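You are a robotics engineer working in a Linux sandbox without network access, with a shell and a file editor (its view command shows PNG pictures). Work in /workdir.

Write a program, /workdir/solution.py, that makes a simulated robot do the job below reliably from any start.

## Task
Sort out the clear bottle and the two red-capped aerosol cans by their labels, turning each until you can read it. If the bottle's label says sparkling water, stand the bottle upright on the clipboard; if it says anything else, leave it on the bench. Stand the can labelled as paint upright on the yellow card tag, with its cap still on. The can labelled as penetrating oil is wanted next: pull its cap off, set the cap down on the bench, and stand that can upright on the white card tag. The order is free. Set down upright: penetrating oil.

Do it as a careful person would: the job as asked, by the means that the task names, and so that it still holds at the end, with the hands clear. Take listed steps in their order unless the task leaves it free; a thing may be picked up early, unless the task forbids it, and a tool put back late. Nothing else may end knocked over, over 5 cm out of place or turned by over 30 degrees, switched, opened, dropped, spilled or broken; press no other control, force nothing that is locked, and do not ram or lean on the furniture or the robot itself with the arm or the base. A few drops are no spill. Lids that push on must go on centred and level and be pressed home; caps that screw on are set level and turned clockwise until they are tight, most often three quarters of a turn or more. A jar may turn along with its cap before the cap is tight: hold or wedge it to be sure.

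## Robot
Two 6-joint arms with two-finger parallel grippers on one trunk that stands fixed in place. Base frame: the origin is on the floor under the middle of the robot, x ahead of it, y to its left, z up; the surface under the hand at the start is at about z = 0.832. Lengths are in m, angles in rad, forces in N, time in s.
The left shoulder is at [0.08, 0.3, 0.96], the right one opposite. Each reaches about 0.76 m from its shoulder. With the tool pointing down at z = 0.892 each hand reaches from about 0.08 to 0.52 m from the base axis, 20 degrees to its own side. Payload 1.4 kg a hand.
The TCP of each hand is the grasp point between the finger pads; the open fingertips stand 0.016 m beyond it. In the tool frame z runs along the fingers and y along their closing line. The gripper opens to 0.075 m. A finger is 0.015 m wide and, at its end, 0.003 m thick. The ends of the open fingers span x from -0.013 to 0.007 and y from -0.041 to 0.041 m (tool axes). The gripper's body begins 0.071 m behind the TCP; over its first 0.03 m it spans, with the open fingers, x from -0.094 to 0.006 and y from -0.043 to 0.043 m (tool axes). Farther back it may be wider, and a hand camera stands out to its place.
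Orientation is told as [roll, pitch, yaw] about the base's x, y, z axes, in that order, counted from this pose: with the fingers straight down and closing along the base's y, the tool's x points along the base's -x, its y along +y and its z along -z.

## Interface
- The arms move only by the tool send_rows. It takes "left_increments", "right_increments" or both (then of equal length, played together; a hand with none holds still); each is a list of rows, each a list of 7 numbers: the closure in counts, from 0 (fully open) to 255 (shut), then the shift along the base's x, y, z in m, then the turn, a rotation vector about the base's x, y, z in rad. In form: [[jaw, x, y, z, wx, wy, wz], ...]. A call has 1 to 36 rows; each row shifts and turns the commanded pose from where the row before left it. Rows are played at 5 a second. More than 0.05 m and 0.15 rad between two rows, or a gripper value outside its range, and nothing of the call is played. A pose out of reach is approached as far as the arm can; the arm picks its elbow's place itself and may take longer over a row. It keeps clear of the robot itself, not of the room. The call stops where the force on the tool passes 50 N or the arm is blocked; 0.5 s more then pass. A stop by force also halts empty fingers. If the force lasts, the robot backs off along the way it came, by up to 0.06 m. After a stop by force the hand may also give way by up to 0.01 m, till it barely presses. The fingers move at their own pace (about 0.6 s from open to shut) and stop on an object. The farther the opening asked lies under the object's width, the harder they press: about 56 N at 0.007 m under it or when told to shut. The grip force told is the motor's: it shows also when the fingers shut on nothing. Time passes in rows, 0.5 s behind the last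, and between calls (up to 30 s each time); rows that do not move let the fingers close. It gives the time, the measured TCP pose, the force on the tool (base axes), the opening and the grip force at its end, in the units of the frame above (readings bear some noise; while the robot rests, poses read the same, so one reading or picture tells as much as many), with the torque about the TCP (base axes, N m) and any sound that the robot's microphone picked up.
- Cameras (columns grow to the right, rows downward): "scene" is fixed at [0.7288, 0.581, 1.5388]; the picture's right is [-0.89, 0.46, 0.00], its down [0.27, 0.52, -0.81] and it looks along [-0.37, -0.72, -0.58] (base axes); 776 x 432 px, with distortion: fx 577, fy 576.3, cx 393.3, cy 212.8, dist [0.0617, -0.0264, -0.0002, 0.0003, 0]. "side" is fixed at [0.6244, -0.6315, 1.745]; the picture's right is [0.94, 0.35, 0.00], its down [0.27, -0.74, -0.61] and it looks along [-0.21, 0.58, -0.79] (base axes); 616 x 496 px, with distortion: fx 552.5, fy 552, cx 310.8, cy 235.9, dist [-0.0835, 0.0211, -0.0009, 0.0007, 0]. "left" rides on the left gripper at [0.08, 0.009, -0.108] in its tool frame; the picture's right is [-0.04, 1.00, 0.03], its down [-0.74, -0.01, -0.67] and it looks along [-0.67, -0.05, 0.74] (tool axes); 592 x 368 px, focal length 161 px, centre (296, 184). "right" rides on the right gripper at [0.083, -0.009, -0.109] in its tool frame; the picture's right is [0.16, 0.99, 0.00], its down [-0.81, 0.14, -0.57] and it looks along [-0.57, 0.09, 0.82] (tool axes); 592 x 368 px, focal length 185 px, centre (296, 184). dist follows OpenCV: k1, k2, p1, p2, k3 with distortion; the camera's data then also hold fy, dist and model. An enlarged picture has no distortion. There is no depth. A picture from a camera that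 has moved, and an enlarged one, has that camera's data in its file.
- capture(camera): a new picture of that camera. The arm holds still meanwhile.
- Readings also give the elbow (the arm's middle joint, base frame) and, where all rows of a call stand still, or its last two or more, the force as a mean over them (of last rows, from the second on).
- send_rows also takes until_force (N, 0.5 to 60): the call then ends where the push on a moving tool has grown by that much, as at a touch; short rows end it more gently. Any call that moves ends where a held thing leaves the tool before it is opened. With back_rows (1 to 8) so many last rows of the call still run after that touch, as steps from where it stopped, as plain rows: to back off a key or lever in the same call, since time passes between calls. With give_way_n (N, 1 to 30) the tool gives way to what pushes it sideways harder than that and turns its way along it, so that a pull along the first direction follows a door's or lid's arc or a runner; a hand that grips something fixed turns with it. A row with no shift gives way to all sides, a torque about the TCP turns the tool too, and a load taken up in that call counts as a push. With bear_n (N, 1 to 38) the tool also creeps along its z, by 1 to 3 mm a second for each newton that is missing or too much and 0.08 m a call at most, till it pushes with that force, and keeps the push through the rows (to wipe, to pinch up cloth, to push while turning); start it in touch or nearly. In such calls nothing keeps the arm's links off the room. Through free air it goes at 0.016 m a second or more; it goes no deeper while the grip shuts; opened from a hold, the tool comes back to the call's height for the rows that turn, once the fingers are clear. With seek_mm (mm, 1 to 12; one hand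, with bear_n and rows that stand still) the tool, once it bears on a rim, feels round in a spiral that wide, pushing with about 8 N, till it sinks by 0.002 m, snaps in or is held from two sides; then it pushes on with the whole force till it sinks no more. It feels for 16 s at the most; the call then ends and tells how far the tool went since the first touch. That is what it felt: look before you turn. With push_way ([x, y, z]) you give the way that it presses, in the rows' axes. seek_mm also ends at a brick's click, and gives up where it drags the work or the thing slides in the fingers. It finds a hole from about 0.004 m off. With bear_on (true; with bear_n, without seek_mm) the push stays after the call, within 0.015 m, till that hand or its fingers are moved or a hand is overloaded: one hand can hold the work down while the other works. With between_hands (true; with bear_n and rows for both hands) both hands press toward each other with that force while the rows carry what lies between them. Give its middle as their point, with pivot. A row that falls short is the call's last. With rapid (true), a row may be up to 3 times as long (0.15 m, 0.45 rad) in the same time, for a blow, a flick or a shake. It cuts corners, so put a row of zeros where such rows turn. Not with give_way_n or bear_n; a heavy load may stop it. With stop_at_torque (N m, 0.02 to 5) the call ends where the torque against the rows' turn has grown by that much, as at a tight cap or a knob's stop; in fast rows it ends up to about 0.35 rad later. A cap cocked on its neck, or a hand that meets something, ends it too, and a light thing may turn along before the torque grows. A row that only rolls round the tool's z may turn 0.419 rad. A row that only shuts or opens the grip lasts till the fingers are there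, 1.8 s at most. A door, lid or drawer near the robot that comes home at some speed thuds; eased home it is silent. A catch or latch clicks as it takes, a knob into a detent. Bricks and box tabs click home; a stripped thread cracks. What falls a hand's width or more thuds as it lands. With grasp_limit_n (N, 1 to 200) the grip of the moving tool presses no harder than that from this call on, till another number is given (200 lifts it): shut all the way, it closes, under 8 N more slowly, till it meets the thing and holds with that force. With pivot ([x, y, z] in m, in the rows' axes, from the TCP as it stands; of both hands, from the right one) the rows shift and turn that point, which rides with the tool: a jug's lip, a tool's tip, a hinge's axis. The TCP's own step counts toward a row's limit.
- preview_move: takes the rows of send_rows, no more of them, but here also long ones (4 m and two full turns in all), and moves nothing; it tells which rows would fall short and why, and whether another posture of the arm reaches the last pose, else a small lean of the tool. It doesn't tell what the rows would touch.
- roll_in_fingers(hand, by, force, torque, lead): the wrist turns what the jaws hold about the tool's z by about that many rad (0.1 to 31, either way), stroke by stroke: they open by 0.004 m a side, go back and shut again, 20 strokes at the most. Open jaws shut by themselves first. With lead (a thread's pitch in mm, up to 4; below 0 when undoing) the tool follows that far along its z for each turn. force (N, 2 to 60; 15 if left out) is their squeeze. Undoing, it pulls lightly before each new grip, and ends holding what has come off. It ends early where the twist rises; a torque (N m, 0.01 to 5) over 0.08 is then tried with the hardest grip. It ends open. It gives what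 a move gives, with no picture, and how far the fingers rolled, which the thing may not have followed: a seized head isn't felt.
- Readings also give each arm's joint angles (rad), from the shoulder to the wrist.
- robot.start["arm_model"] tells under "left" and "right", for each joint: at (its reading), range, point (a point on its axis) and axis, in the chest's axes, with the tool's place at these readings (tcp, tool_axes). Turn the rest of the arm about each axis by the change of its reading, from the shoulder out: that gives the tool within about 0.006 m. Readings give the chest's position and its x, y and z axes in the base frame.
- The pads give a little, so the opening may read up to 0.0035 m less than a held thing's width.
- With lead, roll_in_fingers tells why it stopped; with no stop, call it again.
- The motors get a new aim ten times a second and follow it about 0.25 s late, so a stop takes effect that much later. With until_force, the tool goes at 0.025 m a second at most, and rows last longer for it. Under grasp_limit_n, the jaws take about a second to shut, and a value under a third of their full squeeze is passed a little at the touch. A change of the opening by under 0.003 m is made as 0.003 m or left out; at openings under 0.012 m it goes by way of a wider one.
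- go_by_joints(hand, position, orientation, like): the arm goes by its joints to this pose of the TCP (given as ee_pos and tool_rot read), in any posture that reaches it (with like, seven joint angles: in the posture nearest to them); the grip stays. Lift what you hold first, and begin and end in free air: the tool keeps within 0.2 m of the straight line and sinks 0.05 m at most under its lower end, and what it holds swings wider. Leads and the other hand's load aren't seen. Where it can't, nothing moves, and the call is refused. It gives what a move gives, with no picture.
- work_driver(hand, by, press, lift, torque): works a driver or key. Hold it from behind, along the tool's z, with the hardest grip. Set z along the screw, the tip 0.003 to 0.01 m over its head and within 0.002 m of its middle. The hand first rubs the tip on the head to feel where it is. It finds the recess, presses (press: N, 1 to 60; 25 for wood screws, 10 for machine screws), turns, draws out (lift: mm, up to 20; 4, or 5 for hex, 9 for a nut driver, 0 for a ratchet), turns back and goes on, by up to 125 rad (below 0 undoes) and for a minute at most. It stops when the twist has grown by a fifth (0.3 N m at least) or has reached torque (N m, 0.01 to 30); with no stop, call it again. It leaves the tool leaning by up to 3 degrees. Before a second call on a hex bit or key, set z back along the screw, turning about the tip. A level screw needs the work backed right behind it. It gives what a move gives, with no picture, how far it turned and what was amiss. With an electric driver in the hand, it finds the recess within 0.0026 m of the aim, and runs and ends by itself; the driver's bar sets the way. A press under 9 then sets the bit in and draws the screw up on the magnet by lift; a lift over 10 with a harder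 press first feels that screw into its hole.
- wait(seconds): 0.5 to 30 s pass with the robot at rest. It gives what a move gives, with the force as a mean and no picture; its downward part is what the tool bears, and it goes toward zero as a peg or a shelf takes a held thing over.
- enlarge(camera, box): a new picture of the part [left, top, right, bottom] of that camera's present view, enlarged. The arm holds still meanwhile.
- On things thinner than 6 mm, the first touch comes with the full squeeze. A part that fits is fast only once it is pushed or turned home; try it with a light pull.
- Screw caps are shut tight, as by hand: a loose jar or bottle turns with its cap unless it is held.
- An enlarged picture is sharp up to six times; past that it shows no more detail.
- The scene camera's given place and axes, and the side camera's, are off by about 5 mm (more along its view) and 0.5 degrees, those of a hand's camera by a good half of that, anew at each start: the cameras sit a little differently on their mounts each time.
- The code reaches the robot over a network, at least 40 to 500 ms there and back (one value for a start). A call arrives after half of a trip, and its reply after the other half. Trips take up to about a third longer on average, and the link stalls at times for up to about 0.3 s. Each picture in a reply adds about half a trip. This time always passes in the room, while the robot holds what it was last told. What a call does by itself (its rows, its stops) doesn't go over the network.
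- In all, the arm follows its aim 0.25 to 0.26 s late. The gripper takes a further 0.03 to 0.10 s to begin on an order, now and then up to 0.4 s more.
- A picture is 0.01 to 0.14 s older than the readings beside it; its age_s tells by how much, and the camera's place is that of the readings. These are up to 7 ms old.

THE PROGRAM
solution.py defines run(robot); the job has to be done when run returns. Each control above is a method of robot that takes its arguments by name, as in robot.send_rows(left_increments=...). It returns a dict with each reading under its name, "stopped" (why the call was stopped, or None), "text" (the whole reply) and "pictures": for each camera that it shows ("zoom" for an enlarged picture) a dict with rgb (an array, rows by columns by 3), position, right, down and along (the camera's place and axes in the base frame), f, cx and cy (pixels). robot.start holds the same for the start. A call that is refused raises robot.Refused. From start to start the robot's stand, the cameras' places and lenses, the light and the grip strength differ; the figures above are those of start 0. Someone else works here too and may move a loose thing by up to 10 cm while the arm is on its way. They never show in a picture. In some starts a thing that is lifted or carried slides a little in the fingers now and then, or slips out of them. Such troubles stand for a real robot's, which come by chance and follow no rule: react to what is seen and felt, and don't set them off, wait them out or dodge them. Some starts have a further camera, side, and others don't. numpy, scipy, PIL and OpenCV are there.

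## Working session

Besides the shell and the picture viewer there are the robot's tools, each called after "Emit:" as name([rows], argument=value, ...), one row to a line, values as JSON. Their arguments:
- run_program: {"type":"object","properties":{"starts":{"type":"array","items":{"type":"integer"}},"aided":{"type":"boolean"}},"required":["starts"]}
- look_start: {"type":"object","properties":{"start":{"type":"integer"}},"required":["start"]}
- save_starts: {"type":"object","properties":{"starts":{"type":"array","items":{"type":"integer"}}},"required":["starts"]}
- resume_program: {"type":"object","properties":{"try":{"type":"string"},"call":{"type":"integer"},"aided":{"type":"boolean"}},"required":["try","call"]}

Start 0 reads:
clock: 0.0
left_ee_pos: [0.3962, 0.2999, 0.8847]
left_tool_rot: [0.007, 0.001, -0.011]
left_contact_force: [-0.6, 0.5, -0.2]
left_ft_torque: [-0.02, 0.03, 0.0]
left_finger_gap: 0.075
left_gripper_force: 0.1
left_joint angles: [0.005, 0.466, 0.0, 1.63, 1.047, 1.578, -0.005]
left_elbow: [0.1993, 0.299, 1.196]
right_ee_pos: [0.3971, -0.2996, 0.884]
right_tool_rot: [-0.005, 0.0, 0.01]
right_contact_force: [-0.9, -0.5, -0.7]
right_ft_torque: [0.0, 0.0, 0.0]
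right_finger_gap: 0.075
right_gripper_force: 0.1
right_joint angles: [0.005, 0.468, 0.0, 1.628, 1.045, 1.576, -0.005]
right_elbow: [0.199, -0.2989, 1.1961]
chest position: [-0.0, -0.0001, 0.96]
chest axes: [[1.0, 0.0, 0.0], [0.0, 1.0, 0.0], [0.0, 0.0, 1.0]]
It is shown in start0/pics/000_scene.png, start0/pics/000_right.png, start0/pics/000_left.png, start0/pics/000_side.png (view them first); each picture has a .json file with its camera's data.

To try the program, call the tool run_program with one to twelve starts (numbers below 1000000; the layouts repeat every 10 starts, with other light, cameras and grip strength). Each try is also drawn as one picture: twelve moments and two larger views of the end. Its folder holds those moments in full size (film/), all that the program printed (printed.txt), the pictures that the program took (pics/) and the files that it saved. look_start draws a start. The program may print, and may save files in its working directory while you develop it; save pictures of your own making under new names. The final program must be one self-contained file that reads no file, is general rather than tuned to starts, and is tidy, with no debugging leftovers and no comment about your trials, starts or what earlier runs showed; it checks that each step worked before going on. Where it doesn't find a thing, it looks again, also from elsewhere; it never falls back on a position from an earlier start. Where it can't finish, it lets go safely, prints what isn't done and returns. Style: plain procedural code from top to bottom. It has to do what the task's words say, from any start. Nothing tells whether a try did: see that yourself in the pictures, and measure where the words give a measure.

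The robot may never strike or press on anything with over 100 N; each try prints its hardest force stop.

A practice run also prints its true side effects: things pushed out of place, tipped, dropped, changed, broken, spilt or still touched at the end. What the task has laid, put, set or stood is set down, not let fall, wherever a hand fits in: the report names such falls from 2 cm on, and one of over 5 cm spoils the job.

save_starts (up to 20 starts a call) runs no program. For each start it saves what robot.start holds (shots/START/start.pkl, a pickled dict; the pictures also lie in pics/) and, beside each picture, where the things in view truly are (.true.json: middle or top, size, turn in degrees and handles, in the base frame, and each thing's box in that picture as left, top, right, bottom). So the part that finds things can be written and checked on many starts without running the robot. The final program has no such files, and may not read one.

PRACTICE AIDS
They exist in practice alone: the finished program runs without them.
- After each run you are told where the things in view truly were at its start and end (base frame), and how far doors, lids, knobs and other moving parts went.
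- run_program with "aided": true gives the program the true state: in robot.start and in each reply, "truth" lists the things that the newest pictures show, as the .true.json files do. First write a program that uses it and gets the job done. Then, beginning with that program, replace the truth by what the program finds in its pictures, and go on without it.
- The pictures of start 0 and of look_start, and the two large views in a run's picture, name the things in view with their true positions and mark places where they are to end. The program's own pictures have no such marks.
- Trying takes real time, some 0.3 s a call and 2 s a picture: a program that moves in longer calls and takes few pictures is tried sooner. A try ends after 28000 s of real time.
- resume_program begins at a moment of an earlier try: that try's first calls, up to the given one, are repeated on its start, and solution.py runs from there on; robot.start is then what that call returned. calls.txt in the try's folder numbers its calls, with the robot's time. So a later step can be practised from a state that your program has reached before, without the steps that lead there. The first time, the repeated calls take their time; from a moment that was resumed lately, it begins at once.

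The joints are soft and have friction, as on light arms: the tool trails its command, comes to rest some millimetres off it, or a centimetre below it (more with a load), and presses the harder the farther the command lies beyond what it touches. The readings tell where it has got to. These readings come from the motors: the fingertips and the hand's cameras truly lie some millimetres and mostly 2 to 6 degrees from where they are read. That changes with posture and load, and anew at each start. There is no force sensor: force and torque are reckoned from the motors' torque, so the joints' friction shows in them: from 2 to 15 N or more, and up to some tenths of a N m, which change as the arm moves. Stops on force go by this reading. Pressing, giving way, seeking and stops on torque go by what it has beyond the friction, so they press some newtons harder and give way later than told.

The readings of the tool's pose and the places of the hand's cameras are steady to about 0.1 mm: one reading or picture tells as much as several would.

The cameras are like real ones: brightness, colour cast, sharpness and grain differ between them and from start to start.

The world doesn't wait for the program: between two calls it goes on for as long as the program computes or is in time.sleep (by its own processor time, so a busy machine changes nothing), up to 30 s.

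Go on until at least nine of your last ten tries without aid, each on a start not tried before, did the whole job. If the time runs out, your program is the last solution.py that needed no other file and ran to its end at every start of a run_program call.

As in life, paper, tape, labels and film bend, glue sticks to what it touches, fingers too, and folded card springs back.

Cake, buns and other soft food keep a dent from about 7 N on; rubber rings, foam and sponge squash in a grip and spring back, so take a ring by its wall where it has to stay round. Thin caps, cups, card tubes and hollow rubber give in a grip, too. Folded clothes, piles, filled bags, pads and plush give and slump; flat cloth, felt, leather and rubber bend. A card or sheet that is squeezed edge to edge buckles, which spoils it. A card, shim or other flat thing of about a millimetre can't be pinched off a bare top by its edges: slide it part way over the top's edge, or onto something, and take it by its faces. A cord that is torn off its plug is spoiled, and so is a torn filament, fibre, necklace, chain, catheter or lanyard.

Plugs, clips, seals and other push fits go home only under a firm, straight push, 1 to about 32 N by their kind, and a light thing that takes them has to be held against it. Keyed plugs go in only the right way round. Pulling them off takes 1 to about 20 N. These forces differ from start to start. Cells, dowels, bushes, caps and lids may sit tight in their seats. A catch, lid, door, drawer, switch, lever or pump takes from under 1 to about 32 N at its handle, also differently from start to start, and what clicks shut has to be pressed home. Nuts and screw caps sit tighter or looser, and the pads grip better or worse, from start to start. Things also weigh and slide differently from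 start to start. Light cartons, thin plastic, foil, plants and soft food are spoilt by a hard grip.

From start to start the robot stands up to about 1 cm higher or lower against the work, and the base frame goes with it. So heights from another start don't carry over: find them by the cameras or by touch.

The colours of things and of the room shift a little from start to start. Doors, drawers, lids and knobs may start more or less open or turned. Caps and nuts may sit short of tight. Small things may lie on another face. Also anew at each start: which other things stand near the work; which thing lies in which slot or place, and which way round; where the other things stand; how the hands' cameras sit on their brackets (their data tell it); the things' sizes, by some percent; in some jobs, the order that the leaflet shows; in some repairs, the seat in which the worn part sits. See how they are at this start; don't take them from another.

```bash
cd /workdir; ls -laR . | head -50; cat start0/pics/*.json; nproc; free -g; python3 -V; python3 -c "import cv2, scipy, numpy; print(cv2.__version__, scipy.__version__, numpy.__version__)"; pip list 2>/dev/null
```

```text
.:
total 16
drwxr-xr-x  4 agent agent 4096 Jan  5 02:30 .
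drwxr-xr-x 22 root  root  4096 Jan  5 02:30 ..
drwxr-xr-x  2 agent agent 4096 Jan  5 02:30 pics
drwxr-xr-x  3 agent agent 4096 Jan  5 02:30 start0

./pics:
total 8
drwxr-xr-x 2 agent agent 4096 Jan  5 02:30 .
drwxr-xr-x 4 agent agent 4096 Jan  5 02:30 ..

./start0:
total 12
drwxr-xr-x 3 agent agent 4096 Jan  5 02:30 .
drwxr-xr-x 4 agent agent 4096 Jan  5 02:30 ..
drwxr-xr-x 2 agent agent 4096 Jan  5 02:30 pics

./start0/pics:
total 1740
drwxr-xr-x 2 agent agent   4096 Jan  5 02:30 .
drwxr-xr-x 3 agent agent   4096 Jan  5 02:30 ..
-rw-r--r-- 1 agent agent    198 Jan  1  1970 000_left.json
-rw-r--r-- 1 agent agent 362006 Jan  1  1970 000_left.png
-rw-r--r-- 1 agent agent    200 Jan  1  1970 000_right.json
-rw-r--r-- 1 agent agent 369493 Jan  1  1970 000_right.png
-rw-r--r-- 1 agent agent    275 Jan  1  1970 000_scene.json
-rw-r--r-- 1 agent agent 545963 Jan  1  1970 000_scene.png
-rw-r--r-- 1 agent agent    273 Jan  1  1970 000_side.json
-rw-r--r-- 1 agent agent 466959 Jan  1  1970 000_side.png
{"position": [0.3173, 0.3102, 0.9937], "right": [0.0525, 0.9985, -0.0199], "down": [0.741, -0.0255, 0.671], "along": [0.6694, -0.0499, -0.7412], "f": 160.7, "cx": 296.0, "cy": 184.0, "age_s": 0.036}{"position": [0.3148, -0.3102, 0.9929], "right": [-0.1734, 0.9848, -0.0097], "down": [0.8061, 0.1476, 0.5731], "along": [0.5658, 0.0916, -0.8195], "f": 184.6, "cx": 296.0, "cy": 184.0, "age_s": 0.027}{"position": [0.7288, 0.581, 1.5388], "right": [-0.8885, 0.4589, 0.0], "down": [0.268, 0.5188, -0.8118], "along": [-0.3725, -0.7213, -0.5839], "f": 577.0, "cx": 393.3, "cy": 212.8, "fy": 576.3, "dist": [0.0617, -0.0264, -0.0002, 0.0003, 0], "model": "radial", "age_s": 0.067}{"position": [0.6244, -0.6315, 1.745], "right": [0.9384, 0.3454, 0.0], "down": [0.2724, -0.74, -0.615], "along": [-0.2124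, 0.5771, -0.7885], "f": 552.5, "cx": 310.8, "cy": 235.9, "fy": 552.0, "dist": [-0.0835, 0.0211, -0.0009, 0.0007, 0], "model": "radial", "age_s": 0.097}2
               total        used        free      shared  buff/cache   available
Mem:               3           0           3           0           0           3
Swap:              0           0           0
Python 3.13.15
4.12.0 1.16.1 2.3.5
```

View /workdir/start0/pics/000_scene.png

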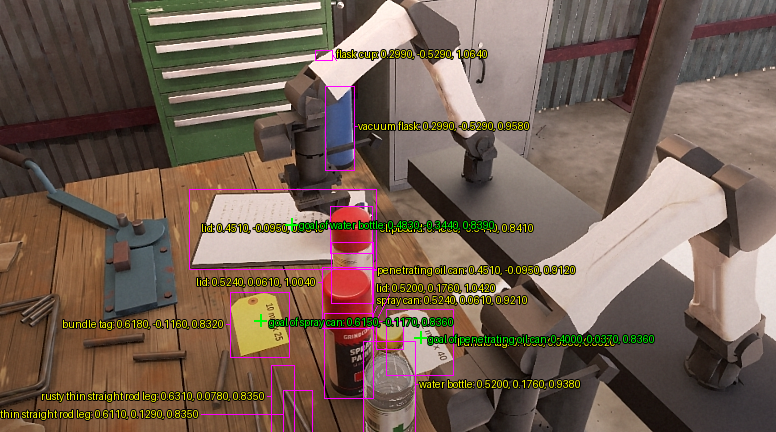

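View /workdir/start0/pics/000_side.png

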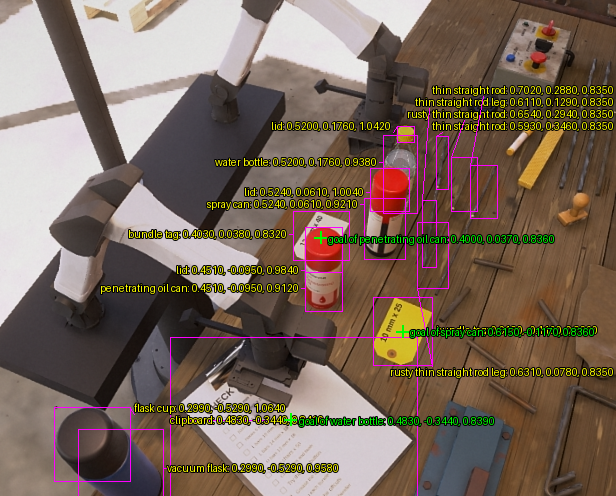

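View /workdir/start0/pics/000_left.png

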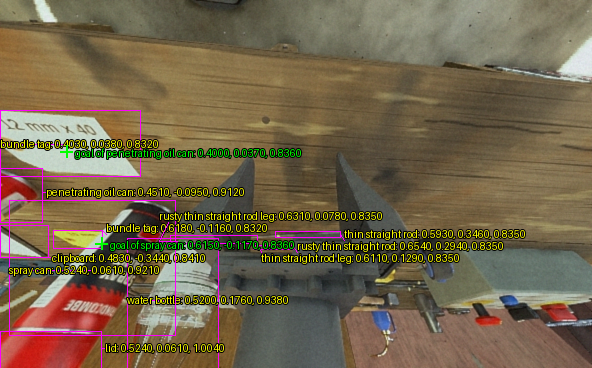

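View /workdir/start0/pics/000_right.png

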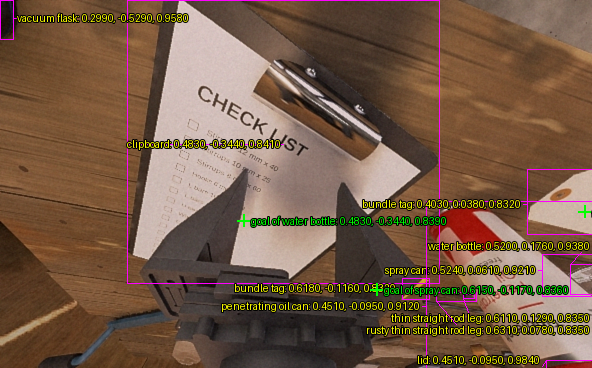

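Emit:
save_starts(starts=[0,1,2,3,4,5,6,7,8,9,10,11,12,13,14,15,16,17,18,19])

```text
shots/0: start.pkl, pics/000_scene.true.json, pics/000_right.true.json, pics/000_left.true.json, pics/000_side.true.json
shots/1: start.pkl, pics/000_scene.true.json, pics/000_right.true.json, pics/000_left.true.json, pics/000_side.true.json
shots/2: start.pkl, pics/000_scene.true.json, pics/000_right.true.json, pics/000_left.true.json, pics/000_side.true.json
shots/3: start.pkl, pics/000_scene.true.json, pics/000_right.true.json, pics/000_left.true.json, pics/000_side.true.json
shots/4: start.pkl, pics/000_scene.true.json, pics/000_right.true.json, pics/000_left.true.json, pics/000_side.true.json
shots/5: start.pkl, pics/000_scene.true.json, pics/000_right.true.json, pics/000_left.true.json, pics/000_side.true.json
shots/6: start.pkl, pics/000_scene.true.json, pics/000_right.true.json, pics/000_left.true.json, pics/000_side.true.json
shots/7: start.pkl, pics/000_scene.true.json, pics/000_right.true.json, pics/000_left.true.json, pics/000_side.true.json
shots/8: start.pkl, pics/000_scene.true.json, pics/000_right.true.json, pics/000_left.true.json, pics/000_side.true.json
shots/9: start.pkl, pics/000_scene.true.json, pics/000_right.true.json, pics/000_left.true.json, pics/000_side.true.json
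shots/10: start.pkl, pics/000_scene.true.json, pics/000_right.true.json, pics/000_left.true.json, pics/000_side.true.json
shots/11: start.pkl, pics/000_scene.true.json, pics/000_right.true.json, pics/000_left.true.json, pics/000_side.true.json
shots/12: start.pkl, pics/000_scene.true.json, pics/000_right.true.json, pics/000_left.true.json, pics/000_side.true.json
shots/13: start.pkl, pics/000_scene.true.json, pics/000_right.true.json, pics/000_left.true.json, pics/000_side.true.json
shots/14: start.pkl, pics/000_scene.true.json, pics/000_right.true.json, pics/000_left.true.json, pics/000_side.true.json
shots/15: start.pkl, pics/000_scene.true.json, pics/000_right.true.json, pics/000_left.true.json, pics/000_side.true.json
shots/16: start.pkl, pics/000_scene.true.json, pics/000_right.true.json, pics/000_left.true.json, pics/000_side.true.json
shots/17: start.pkl, pics/000_scene.true.json, pics/000_right.true.json, pics/000_left.true.json, pics/000_side.true.json
shots/18: start.pkl, pics/000_scene.true.json, pics/000_right.true.json, pics/000_left.true.json, pics/000_side.true.json
shots/19: start.pkl, pics/000_scene.true.json, pics/000_right.true.json, pics/000_left.true.json, pics/000_side.true.json
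```

```bash
cd /workdir; mkdir -p dev view; cat > dev/sheet.py <<'E'
import pickle,numpy as np,cv2,sys,json
def load(i): return pickle.load(open(f'/workdir/shots/{i}/start.pkl','rb'))
def truth(i):
    out={}
    import glob
    for f in sorted(glob.glob(f'/workdir/shots/{i}/pics/*.true.json')):
        for t in json.load(open(f))['things']:
            out[(t['name'],tuple(t['centre']) if 'centre' in t else str(t))]=t
    return list(out.values())
def sheet(ims,cols,w,h,name,labels=None):
    rows=(len(ims)+cols-1)//cols
    S=np.zeros((rows*h,cols*w,3),np.uint8)
    for k,im in enumerate(ims):
        s=min(w/im.shape[1],h/im.shape[0])
        im=cv2.resize(im,None,fx=s,fy=s,interpolation=cv2.INTER_AREA if s<1 else cv2.INTER_CUBIC)[:h,:w]
        if im.ndim==2: im=np.dstack([im]*3)
        im=np.ascontiguousarray(im)
        if labels: 
            cv2.putText(im,str(labels[k]),(4,16),0,0.5,(0,0,0),3);cv2.putText(im,str(labels[k]),(4,16),0,0.5,(255,255,0),1)
        S[k//cols*h:k//cols*h+im.shape[0],k%cols*w:k%cols*w+im.shape[1]]=im
    cv2.imwrite(name,S[...,::-1])
E
cd dev; python3 -c "
from sheet import *
for cam in ['scene','side']:
  for b in (0,10):
    ids=[i for i in range(b,b+10) if cam in load(i)['pictures']]
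    sheet([load(i)['pictures'][cam]['rgb'] for i in ids],3,660,400 if cam=='scene' else 480,f'../view/{cam}{b}.png',ids)
for i in range(20):
    s=load(i)
    print(i,[(c,p['rgb'].shape[:2],np.round(p['position'],2).tolist(),p['f']) for c,p in s['pictures'].items()])
    for t in sorted(truth(i),key=lambda t:t['name']):
        if 'size' in t and 'rod' not in t['name']: print('    ',t['name'],t['centre'],t['size'],t['yaw'],t['foot_top_z'])
"
```

```text
0 [('scene', (432, 776), [0.73, 0.58, 1.54], 577.0), ('right', (368, 592), [0.31, -0.31, 0.99], 184.6), ('left', (368, 592), [0.32, 0.31, 0.99], 160.7), ('side', (496, 616), [0.62, -0.63, 1.74], 552.5)]
     bundle tag [0.618, -0.116, 0.832] [0.127, 0.076, 0.001] 84.0 [0.832, 0.833]
     bundle tag [0.403, 0.038, 0.832] [0.127, 0.076, 0.001] 84.0 [0.832, 0.833]
     clipboard [0.483, -0.344, 0.841] [0.247, 0.346, 0.019] 66.0 [0.832, 0.851]
     flask cup [0.299, -0.529, 1.064] [0.074, 0.072, 0.066] -131.0 [1.03, 1.097]
     lid [0.451, -0.095, 0.984] [0.066, 0.066, 0.046] 6.0 [0.962, 1.007]
     lid [0.52, 0.176, 1.042] [0.032, 0.032, 0.013] -7.0 [1.035, 1.048]
     lid [0.524, 0.061, 1.004] [0.066, 0.066, 0.051] -169.0 [0.979, 1.03]
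     penetrating oil can [0.451, -0.095, 0.912] [0.066, 0.066, 0.162] 6.0 [0.832, 0.993]
     spray can [0.524, 0.061, 0.921] [0.066, 0.066, 0.179] -169.0 [0.832, 1.01]
     vacuum flask [0.299, -0.529, 0.958] [0.076, 0.076, 0.253] -131.0 [0.832, 1.085]
     water bottle [0.52, 0.176, 0.938] [0.064, 0.064, 0.213] -7.0 [0.832, 1.045]
1 [('scene', (432, 776), [0.86, -0.77, 1.93], 577.0), ('right', (368, 592), [0.32, -0.32, 0.99], 170.1), ('left', (368, 592), [0.22, 0.31, 1.0], 160.8), ('side', (496, 616), [0.95, 0.31, 1.59], 545.7)]
     bundle tag [0.603, -0.07, 0.837] [0.127, 0.076, 0.001] 90.0 [0.837, 0.838]
     bundle tag [0.373, 0.061, 0.837] [0.127, 0.076, 0.001] 90.0 [0.837, 0.838]
     clipboard [0.477, -0.328, 0.846] [0.224, 0.314, 0.018] 96.0 [0.837, 0.854]
     lid [0.487, 0.26, 0.99] [0.066, 0.066, 0.046] -11.0 [0.967, 1.012]
     lid [0.426, -0.074, 1.047] [0.032, 0.032, 0.013] -16.0 [1.04, 1.053]
     penetrating oil can [0.487, 0.26, 0.918] [0.066, 0.066, 0.162] -11.0 [0.837, 0.998]
     spray can [0.49, 0.081, 0.926] [0.066, 0.066, 0.179] 170.0 [0.837, 1.015]
     water bottle [0.426, -0.074, 0.943] [0.064, 0.064, 0.213] -16.0 [0.837, 1.05]
2 [('scene', (432, 776), [0.4, 0.56, 1.71], 426.6), ('right', (368, 592), [0.31, -0.31, 0.99], 195.2), ('left', (368, 592), [0.23, 0.31, 0.99], 190.8), ('side', (496, 616), [0.87, -0.41, 1.71], 483.3)]
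     bundle tag [0.653, 0.013, 0.842] [0.127, 0.076, 0.001] 92.0 [0.841, 0.842]
     bundle tag [0.418, 0.134, 0.842] [0.127, 0.076, 0.001] 92.0 [0.841, 0.842]
     clipboard [0.526, -0.255, 0.85] [0.225, 0.315, 0.018] 80.0 [0.841, 0.859]
     lid [0.505, 0.336, 0.994] [0.066, 0.066, 0.046] 1.0 [0.972, 1.017]
     lid [0.548, 0.194, 1.014] [0.066, 0.066, 0.051] 175.0 [0.989, 1.04]
     lid [0.475, -0.022, 1.051] [0.032, 0.032, 0.013] 20.0 [1.045, 1.058]
     penetrating oil can [0.505, 0.336, 0.922] [0.066, 0.066, 0.162] 1.0 [0.841, 1.003]
     spray can [0.548, 0.194, 0.931] [0.066, 0.066, 0.179] 175.0 [0.841, 1.02]
     water bottle [0.475, -0.022, 0.948] [0.064, 0.064, 0.213] 20.0 [0.841, 1.054]
3 [('scene', (432, 776), [0.84, -0.96, 1.81], 594.4), ('right', (368, 592), [0.32, -0.31, 0.99], 157.1), ('left', (368, 592), [0.22, 0.31, 0.99], 194.7), ('side', (496, 616), [0.46, 0.62, 1.59], 501.9)]
     bundle tag [0.677, -0.039, 0.827] [0.127, 0.076, 0.001] 92.0 [0.827, 0.828]
     bundle tag [0.442, 0.081, 0.827] [0.127, 0.076, 0.001] 92.0 [0.827, 0.828]
     clipboard [0.557, -0.308, 0.837] [0.246, 0.345, 0.019] 86.0 [0.827, 0.846]
     lid [0.517, 0.249, 0.98] [0.066, 0.066, 0.046] -7.0 [0.957, 1.002]
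     lid [0.487, -0.087, 1.037] [0.032, 0.032, 0.013] 14.0 [1.03, 1.043]
     lid [0.575, 0.108, 1.0] [0.066, 0.066, 0.051] -160.0 [0.974, 1.025]
     penetrating oil can [0.517, 0.249, 0.908] [0.066, 0.066, 0.162] -7.0 [0.827, 0.988]
     spray can [0.575, 0.108, 0.916] [0.066, 0.066, 0.179] -160.0 [0.827, 1.005]
     vacuum flask [0.565, -0.557, 0.953] [0.076, 0.076, 0.253] 1.0 [0.827, 1.08]
     water bottle [0.487, -0.087, 0.933] [0.064, 0.064, 0.213] 14.0 [0.827, 1.04]
4 [('scene', (432, 776), [0.86, 0.77, 1.87], 594.4), ('right', (368, 592), [0.32, -0.3, 0.99], 181.1), ('left', (368, 592), [0.22, 0.31, 0.99], 188.1), ('side', (496, 616), [1.06, -0.08, 1.65], 545.3)]
     bundle tag [0.662, -0.002, 0.828] [0.127, 0.076, 0.001] 94.0 [0.827, 0.828]
     bundle tag [0.424, 0.114, 0.828] [0.127, 0.076, 0.001] 94.0 [0.827, 0.828]
     clipboard [0.544, -0.244, 0.836] [0.212, 0.297, 0.017] 77.0 [0.827, 0.844]
     lid [0.52, 0.322, 1.037] [0.032, 0.032, 0.013] 9.0 [1.031, 1.044]
     lid [0.5, -0.053, 0.98] [0.066, 0.066, 0.046] -2.0 [0.957, 1.003]
     lid [0.525, 0.16, 1.0] [0.066, 0.066, 0.051] 172.0 [0.974, 1.026]
     penetrating oil can [0.5, -0.053, 0.908] [0.066, 0.066, 0.162] -2.0 [0.827, 0.989]
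     spray can [0.525, 0.16, 0.917] [0.066, 0.066, 0.179] 172.0 [0.827, 1.006]
     water bottle [0.52, 0.322, 0.934] [0.064, 0.064, 0.213] 9.0 [0.827, 1.04]
5 [('scene', (432, 776), [0.99, -0.33, 1.56], 483.8), ('right', (368, 592), [0.31, -0.31, 0.99], 178.5), ('left', (368, 592), [0.23, 0.31, 0.99], 193.4), ('side', (496, 616), [0.7, 0.59, 1.54], 523.3)]
     bundle tag [0.605, 0.004, 0.832] [0.127, 0.076, 0.001] 93.0 [0.832, 0.833]
     bundle tag [0.369, 0.123, 0.832] [0.127, 0.076, 0.001] 93.0 [0.832, 0.833]
     clipboard [0.482, -0.255, 0.84] [0.213, 0.299, 0.017] 87.0 [0.832, 0.848]
     lid [0.468, 0.295, 0.984] [0.066, 0.066, 0.046] -12.0 [0.962, 1.007]
     penetrating oil can [0.468, 0.295, 0.912] [0.066, 0.066, 0.162] -12.0 [0.832, 0.993]
     spray can [0.497, 0.143, 0.921] [0.066, 0.066, 0.179] -166.0 [0.832, 1.01]
     vacuum flask [0.436, 0.514, 0.958] [0.076, 0.076, 0.253] 96.0 [0.832, 1.085]
     water bottle [0.444, -0.048, 0.938] [0.064, 0.064, 0.213] -5.0 [0.832, 1.045]
6 [('scene', (432, 776), [0.52, -0.67, 1.63], 400.1), ('right', (368, 592), [0.31, -0.31, 0.99], 178.4), ('left', (368, 592), [0.22, 0.31, 1.0], 173.8), ('side', (496, 616), [0.17, 0.44, 1.72], 456.0)]
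     bundle tag [0.654, 0.017, 0.842] [0.127, 0.076, 0.001] 96.0 [0.842, 0.843]
     bundle tag [0.412, 0.123, 0.842] [0.127, 0.076, 0.001] 96.0 [0.842, 0.843]
     clipboard [0.549, -0.243, 0.851] [0.239, 0.335, 0.019] 105.0 [0.842, 0.86]
     flask cup [0.317, 0.591, 1.074] [0.074, 0.072, 0.066] -6.0 [1.04, 1.107]
     lid [0.484, 0.292, 1.052] [0.032, 0.032, 0.013] 20.0 [1.045, 1.058]
     lid [0.514, 0.17, 1.014] [0.066, 0.066, 0.051] -180.0 [0.989, 1.04]
     lid [0.481, -0.037, 0.994] [0.066, 0.066, 0.046] -8.0 [0.972, 1.017]
     penetrating oil can [0.481, -0.037, 0.922] [0.066, 0.066, 0.162] -8.0 [0.842, 1.003]
     spray can [0.514, 0.17, 0.931] [0.066, 0.066, 0.179] -180.0 [0.842, 1.02]
     vacuum flask [0.317, 0.591, 0.968] [0.076, 0.076, 0.253] -6.0 [0.842, 1.095]
     water bottle [0.484, 0.292, 0.948] [0.064, 0.064, 0.213] 20.0 [0.842, 1.055]
7 [('scene', (432, 776), [1.02, 0.63, 1.83], 582.7), ('right', (368, 592), [0.32, -0.32, 0.99], 159.9), ('left', (368, 592), [0.22, 0.31, 0.99], 160.3), ('side', (496, 616), [0.7, -0.69, 1.61], 514.5)]
     bundle tag [0.609, -0.08, 0.839] [0.127, 0.076, 0.001] 87.0 [0.838, 0.839]
     bundle tag [0.385, 0.061, 0.839] [0.127, 0.076, 0.001] 87.0 [0.838, 0.839]
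     clipboard [0.471, -0.329, 0.848] [0.246, 0.346, 0.019] 80.0 [0.838, 0.858]
     lid [0.513, 0.243, 0.991] [0.066, 0.066, 0.046] 10.0 [0.968, 1.014]
     lid [0.451, -0.083, 1.048] [0.032, 0.032, 0.013] 8.0 [1.042, 1.055]
     penetrating oil can [0.513, 0.243, 0.919] [0.066, 0.066, 0.162] 10.0 [0.838, 1.0]
     spray can [0.502, 0.062, 0.928] [0.066, 0.066, 0.179] -175.0 [0.838, 1.017]
     water bottle [0.451, -0.083, 0.945] [0.064, 0.064, 0.213] 8.0 [0.838, 1.051]
8 [('scene', (432, 776), [1.09, -0.32, 1.51], 493.5), ('right', (368, 592), [0.32, -0.31, 1.0], 160.7), ('left', (368, 592), [0.22, 0.31, 0.99], 160.2), ('side', (496, 616), [0.95, 0.92, 1.7], 604.1)]
     bundle tag [0.671, 0.075, 0.828] [0.127, 0.076, 0.001] 95.0 [0.828, 0.829]
     bundle tag [0.43, 0.183, 0.828] [0.127, 0.076, 0.001] 95.0 [0.828, 0.829]
     clipboard [0.57, -0.204, 0.836] [0.222, 0.311, 0.018] 100.0 [0.828, 0.845]
     lid [0.507, 0.365, 0.98] [0.066, 0.066, 0.046] 25.0 [0.958, 1.003]
     lid [0.533, 0.205, 1.038] [0.032, 0.032, 0.013] 22.0 [1.031, 1.044]
     penetrating oil can [0.507, 0.365, 0.908] [0.066, 0.066, 0.162] 25.0 [0.828, 0.989]
     spray can [0.505, 0.017, 0.917] [0.066, 0.066, 0.179] -174.0 [0.828, 1.006]
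     water bottle [0.533, 0.205, 0.934] [0.064, 0.064, 0.213] 22.0 [0.828, 1.041]
9 [('scene', (432, 776), [1.06, -0.49, 1.44], 517.7), ('right', (368, 592), [0.31, -0.3, 0.99], 173.7), ('left', (368, 592), [0.23, 0.31, 0.99], 155.6), ('side', (496, 616), [0.6, 0.64, 1.53], 540.4)]
     bundle tag [0.653, 0.001, 0.824] [0.127, 0.076, 0.001] 97.0 [0.824, 0.825]
     bundle tag [0.41, 0.104, 0.824] [0.127, 0.076, 0.001] 97.0 [0.824, 0.825]
     clipboard [0.551, -0.245, 0.832] [0.218, 0.306, 0.017] 115.0 [0.824, 0.841]
     flask cup [0.444, 0.46, 1.056] [0.074, 0.072, 0.066] 179.0 [1.023, 1.089]
     lid [0.479, 0.281, 0.977] [0.066, 0.066, 0.046] 18.0 [0.954, 0.999]
     lid [0.536, 0.16, 0.997] [0.066, 0.066, 0.051] -167.0 [0.971, 1.022]
     lid [0.474, -0.048, 1.034] [0.032, 0.032, 0.013] 0.0 [1.027, 1.04]
     penetrating oil can [0.479, 0.281, 0.904] [0.066, 0.066, 0.162] 18.0 [0.824, 0.985]
     spray can [0.536, 0.16, 0.913] [0.066, 0.066, 0.179] -167.0 [0.824, 1.002]
     vacuum flask [0.444, 0.46, 0.95] [0.076, 0.076, 0.253] 179.0 [0.824, 1.077]
     water bottle [0.474, -0.048, 0.93] [0.064, 0.064, 0.213] 0.0 [0.824, 1.037]
10 [('scene', (432, 776), [0.39, -0.66, 1.75], 525.1), ('right', (368, 592), [0.32, -0.31, 0.99], 176.6), ('left', (368, 592), [0.32, 0.31, 1.0], 186.9), ('side', (496, 616), [0.18, 0.61, 2.03], 595.2)]
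     bundle tag [0.618, -0.116, 0.832] [0.127, 0.076, 0.001] 84.0 [0.832, 0.833]
     bundle tag [0.403, 0.038, 0.832] [0.127, 0.076, 0.001] 84.0 [0.832, 0.833]
     clipboard [0.483, -0.344, 0.841] [0.247, 0.346, 0.019] 66.0 [0.832, 0.851]
     flask cup [0.299, -0.529, 1.064] [0.074, 0.072, 0.066] -131.0 [1.03, 1.097]
     lid [0.52, 0.176, 1.042] [0.032, 0.032, 0.013] -7.0 [1.035, 1.048]
     lid [0.451, -0.095, 0.984] [0.066, 0.066, 0.046] 6.0 [0.962, 1.007]
     lid [0.524, 0.061, 1.004] [0.066, 0.066, 0.051] -169.0 [0.979, 1.03]
     penetrating oil can [0.451, -0.095, 0.912] [0.066, 0.066, 0.162] 6.0 [0.832, 0.993]
     spray can [0.524, 0.061, 0.921] [0.066, 0.066, 0.179] -169.0 [0.832, 1.01]
     vacuum flask [0.299, -0.529, 0.958] [0.076, 0.076, 0.253] -131.0 [0.832, 1.085]
     water bottle [0.52, 0.176, 0.938] [0.064, 0.064, 0.213] -7.0 [0.832, 1.045]
11 [('scene', (432, 776), [0.87, -0.55, 1.59], 476.4), ('right', (368, 592), [0.31, -0.31, 0.99], 194.5), ('left', (368, 592), [0.22, 0.31, 1.0], 159.5), ('side', (496, 616), [0.86, 0.41, 1.59], 549.8)]
     bundle tag [0.603, -0.07, 0.837] [0.127, 0.076, 0.001] 90.0 [0.837, 0.838]
     bundle tag [0.373, 0.061, 0.837] [0.127, 0.076, 0.001] 90.0 [0.837, 0.838]
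     clipboard [0.477, -0.328, 0.846] [0.224, 0.314, 0.018] 96.0 [0.837, 0.854]
     lid [0.487, 0.26, 0.99] [0.066, 0.066, 0.046] -11.0 [0.967, 1.012]
     lid [0.426, -0.074, 1.047] [0.032, 0.032, 0.013] -16.0 [1.04, 1.053]
     penetrating oil can [0.487, 0.26, 0.918] [0.066, 0.066, 0.162] -11.0 [0.837, 0.998]
     spray can [0.49, 0.081, 0.926] [0.066, 0.066, 0.179] 170.0 [0.837, 1.015]
     water bottle [0.426, -0.074, 0.943] [0.064, 0.064, 0.213] -16.0 [0.837, 1.05]
12 [('scene', (432, 776), [0.62, 0.64, 1.61], 467.2), ('right', (368, 592), [0.32, -0.31, 0.99], 162.5), ('left', (368, 592), [0.22, 0.3, 0.99], 193.9), ('side', (496, 616), [1.05, -0.5, 1.47], 545.2)]
     bundle tag [0.653, 0.013, 0.842] [0.127, 0.076, 0.001] 92.0 [0.841, 0.842]
     bundle tag [0.418, 0.134, 0.842] [0.127, 0.076, 0.001] 92.0 [0.841, 0.842]
     clipboard [0.526, -0.255, 0.85] [0.225, 0.315, 0.018] 80.0 [0.841, 0.859]
     lid [0.505, 0.336, 0.994] [0.066, 0.066, 0.046] 1.0 [0.972, 1.017]
     lid [0.548, 0.194, 1.014] [0.066, 0.066, 0.051] 175.0 [0.989, 1.04]
     penetrating oil can [0.505, 0.336, 0.922] [0.066, 0.066, 0.162] 1.0 [0.841, 1.003]
     spray can [0.548, 0.194, 0.931] [0.066, 0.066, 0.179] 175.0 [0.841, 1.02]
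     water bottle [0.475, -0.022, 0.948] [0.064, 0.064, 0.213] 20.0 [0.841, 1.054]
13 [('scene', (432, 776), [0.75, -0.73, 1.55], 442.5), ('right', (368, 592), [0.31, -0.31, 0.99], 193.4), ('left', (368, 592), [0.23, 0.31, 0.99], 168.2), ('side', (496, 616), [0.75, 0.64, 1.47], 593.6)]
     bundle tag [0.677, -0.039, 0.827] [0.127, 0.076, 0.001] 92.0 [0.827, 0.828]
     bundle tag [0.442, 0.081, 0.827] [0.127, 0.076, 0.001] 92.0 [0.827, 0.828]
     clipboard [0.557, -0.308, 0.837] [0.246, 0.345, 0.019] 86.0 [0.827, 0.846]
     lid [0.517, 0.249, 0.98] [0.066, 0.066, 0.046] -7.0 [0.957, 1.002]
     lid [0.487, -0.087, 1.037] [0.032, 0.032, 0.013] 14.0 [1.03, 1.043]
     lid [0.575, 0.108, 1.0] [0.066, 0.066, 0.051] -160.0 [0.974, 1.025]
     penetrating oil can [0.517, 0.249, 0.908] [0.066, 0.066, 0.162] -7.0 [0.827, 0.988]
     spray can [0.575, 0.108, 0.916] [0.066, 0.066, 0.179] -160.0 [0.827, 1.005]
     vacuum flask [0.565, -0.557, 0.953] [0.076, 0.076, 0.253] 1.0 [0.827, 1.08]
     water bottle [0.487, -0.087, 0.933] [0.064, 0.064, 0.213] 14.0 [0.827, 1.04]
14 [('scene', (432, 776), [1.14, 0.18, 1.52], 507.6), ('right', (368, 592), [0.31, -0.31, 0.99], 161.6), ('left', (368, 592), [0.22, 0.31, 0.99], 155.8), ('side', (496, 616), [0.52, 0.6, 1.64], 469.0)]
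     bundle tag [0.662, -0.002, 0.828] [0.127, 0.076, 0.001] 94.0 [0.827, 0.828]
     bundle tag [0.424, 0.114, 0.828] [0.127, 0.076, 0.001] 94.0 [0.827, 0.828]
     clipboard [0.544, -0.244, 0.836] [0.212, 0.297, 0.017] 77.0 [0.827, 0.844]
     lid [0.52, 0.322, 1.037] [0.032, 0.032, 0.013] 9.0 [1.031, 1.044]
     lid [0.5, -0.053, 0.98] [0.066, 0.066, 0.046] -2.0 [0.957, 1.003]
     lid [0.525, 0.16, 1.0] [0.066, 0.066, 0.051] 172.0 [0.974, 1.026]
     penetrating oil can [0.5, -0.053, 0.908] [0.066, 0.066, 0.162] -2.0 [0.827, 0.989]
     spray can [0.525, 0.16, 0.917] [0.066, 0.066, 0.179] 172.0 [0.827, 1.006]
     water bottle [0.52, 0.322, 0.934] [0.064, 0.064, 0.213] 9.0 [0.827, 1.04]
15 [('scene', (432, 776), [1.05, -0.28, 1.51], 487.5), ('right', (368, 592), [0.32, -0.32, 0.99], 189.2), ('left', (368, 592), [0.22, 0.3, 0.99], 183.3), ('side', (496, 616), [1.07, 0.7, 1.72], 634.9)]
     bundle tag [0.605, 0.004, 0.832] [0.127, 0.076, 0.001] 93.0 [0.832, 0.833]
     bundle tag [0.369, 0.123, 0.832] [0.127, 0.076, 0.001] 93.0 [0.832, 0.833]
     clipboard [0.482, -0.255, 0.84] [0.213, 0.299, 0.017] 87.0 [0.832, 0.848]
     lid [0.468, 0.295, 0.984] [0.066, 0.066, 0.046] -12.0 [0.962, 1.007]
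     penetrating oil can [0.468, 0.295, 0.912] [0.066, 0.066, 0.162] -12.0 [0.832, 0.993]
     spray can [0.497, 0.143, 0.921] [0.066, 0.066, 0.179] -166.0 [0.832, 1.01]
     vacuum flask [0.436, 0.514, 0.958] [0.076, 0.076, 0.253] 96.0 [0.832, 1.085]
     water bottle [0.444, -0.048, 0.938] [0.064, 0.064, 0.213] -5.0 [0.832, 1.045]
16 [('scene', (432, 776), [0.53, -0.58, 1.72], 414.7), ('right', (368, 592), [0.32, -0.3, 1.0], 159.1), ('left', (368, 592), [0.22, 0.31, 1.0], 190.0), ('side', (496, 616), [0.15, 0.43, 1.72], 457.4)]
     bundle tag [0.654, 0.017, 0.842] [0.127, 0.076, 0.001] 96.0 [0.842, 0.843]
     bundle tag [0.412, 0.123, 0.842] [0.127, 0.076, 0.001] 96.0 [0.842, 0.843]
     clipboard [0.549, -0.243, 0.851] [0.239, 0.335, 0.019] 105.0 [0.842, 0.86]
     flask cup [0.317, 0.591, 1.074] [0.074, 0.072, 0.066] -6.0 [1.04, 1.107]
     lid [0.484, 0.292, 1.052] [0.032, 0.032, 0.013] 20.0 [1.045, 1.058]
     lid [0.514, 0.17, 1.014] [0.066, 0.066, 0.051] -180.0 [0.989, 1.04]
     lid [0.481, -0.037, 0.994] [0.066, 0.066, 0.046] -8.0 [0.972, 1.017]
     penetrating oil can [0.481, -0.037, 0.922] [0.066, 0.066, 0.162] -8.0 [0.842, 1.003]
     spray can [0.514, 0.17, 0.931] [0.066, 0.066, 0.179] -180.0 [0.842, 1.02]
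     vacuum flask [0.317, 0.591, 0.968] [0.076, 0.076, 0.253] -6.0 [0.842, 1.095]
     water bottle [0.484, 0.292, 0.948] [0.064, 0.064, 0.213] 20.0 [0.842, 1.055]
17 [('scene', (432, 776), [0.85, 0.38, 1.64], 524.0), ('right', (368, 592), [0.32, -0.3, 0.99], 169.6), ('left', (368, 592), [0.22, 0.31, 1.0], 185.9), ('side', (496, 616), [1.01, -0.68, 1.93], 616.2)]
     bundle tag [0.609, -0.08, 0.839] [0.127, 0.076, 0.001] 87.0 [0.838, 0.839]
     bundle tag [0.385, 0.061, 0.839] [0.127, 0.076, 0.001] 87.0 [0.838, 0.839]
     clipboard [0.471, -0.329, 0.848] [0.246, 0.346, 0.019] 80.0 [0.838, 0.858]
     lid [0.513, 0.243, 0.991] [0.066, 0.066, 0.046] 10.0 [0.968, 1.014]
     lid [0.451, -0.083, 1.048] [0.032, 0.032, 0.013] 8.0 [1.042, 1.055]
     lid [0.502, 0.062, 1.011] [0.066, 0.066, 0.051] -175.0 [0.986, 1.037]
     penetrating oil can [0.513, 0.243, 0.919] [0.066, 0.066, 0.162] 10.0 [0.838, 1.0]
     spray can [0.502, 0.062, 0.928] [0.066, 0.066, 0.179] -175.0 [0.838, 1.017]
     water bottle [0.451, -0.083, 0.945] [0.064, 0.064, 0.213] 8.0 [0.838, 1.051]
18 [('scene', (432, 776), [0.71, 0.61, 1.63], 457.8), ('right', (368, 592), [0.31, -0.32, 0.99], 172.1), ('left', (368, 592), [0.23, 0.31, 0.99], 166.9), ('side', (496, 616), [1.02, 0.02, 1.69], 551.4)]
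     bundle tag [0.671, 0.075, 0.828] [0.127, 0.076, 0.001] 95.0 [0.828, 0.829]
     bundle tag [0.43, 0.183, 0.828] [0.127, 0.076, 0.001] 95.0 [0.828, 0.829]
     clipboard [0.57, -0.204, 0.836] [0.222, 0.311, 0.018] 100.0 [0.828, 0.845]
     lid [0.507, 0.365, 0.98] [0.066, 0.066, 0.046] 25.0 [0.958, 1.003]
     lid [0.533, 0.205, 1.038] [0.032, 0.032, 0.013] 22.0 [1.031, 1.044]
     penetrating oil can [0.507, 0.365, 0.908] [0.066, 0.066, 0.162] 25.0 [0.828, 0.989]
     spray can [0.505, 0.017, 0.917] [0.066, 0.066, 0.179] -174.0 [0.828, 1.006]
     water bottle [0.533, 0.205, 0.934] [0.064, 0.064, 0.213] 22.0 [0.828, 1.041]
19 [('scene', (432, 776), [0.34, 0.67, 2.0], 571.2), ('right', (368, 592), [0.31, -0.31, 0.99], 185.5), ('left', (368, 592), [0.22, 0.31, 1.0], 185.6), ('side', (496, 616), [0.51, -0.56, 1.72], 418.3)]
     bundle tag [0.653, 0.001, 0.824] [0.127, 0.076, 0.001] 97.0 [0.824, 0.825]
     bundle tag [0.41, 0.104, 0.824] [0.127, 0.076, 0.001] 97.0 [0.824, 0.825]
     clipboard [0.551, -0.245, 0.832] [0.218, 0.306, 0.017] 115.0 [0.824, 0.841]
     flask cup [0.444, 0.46, 1.056] [0.074, 0.072, 0.066] 179.0 [1.023, 1.089]
     lid [0.479, 0.281, 0.977] [0.066, 0.066, 0.046] 18.0 [0.954, 0.999]
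     lid [0.536, 0.16, 0.997] [0.066, 0.066, 0.051] -167.0 [0.971, 1.022]
     lid [0.474, -0.048, 1.034] [0.032, 0.032, 0.013] 0.0 [1.027, 1.04]
     penetrating oil can [0.479, 0.281, 0.904] [0.066, 0.066, 0.162] 18.0 [0.824, 0.985]
     spray can [0.536, 0.16, 0.913] [0.066, 0.066, 0.179] -167.0 [0.824, 1.002]
     vacuum flask [0.444, 0.46, 0.95] [0.076, 0.076, 0.253] 179.0 [0.824, 1.077]
     water bottle [0.474, -0.048, 0.93] [0.064, 0.064, 0.213] 0.0 [0.824, 1.037]
```

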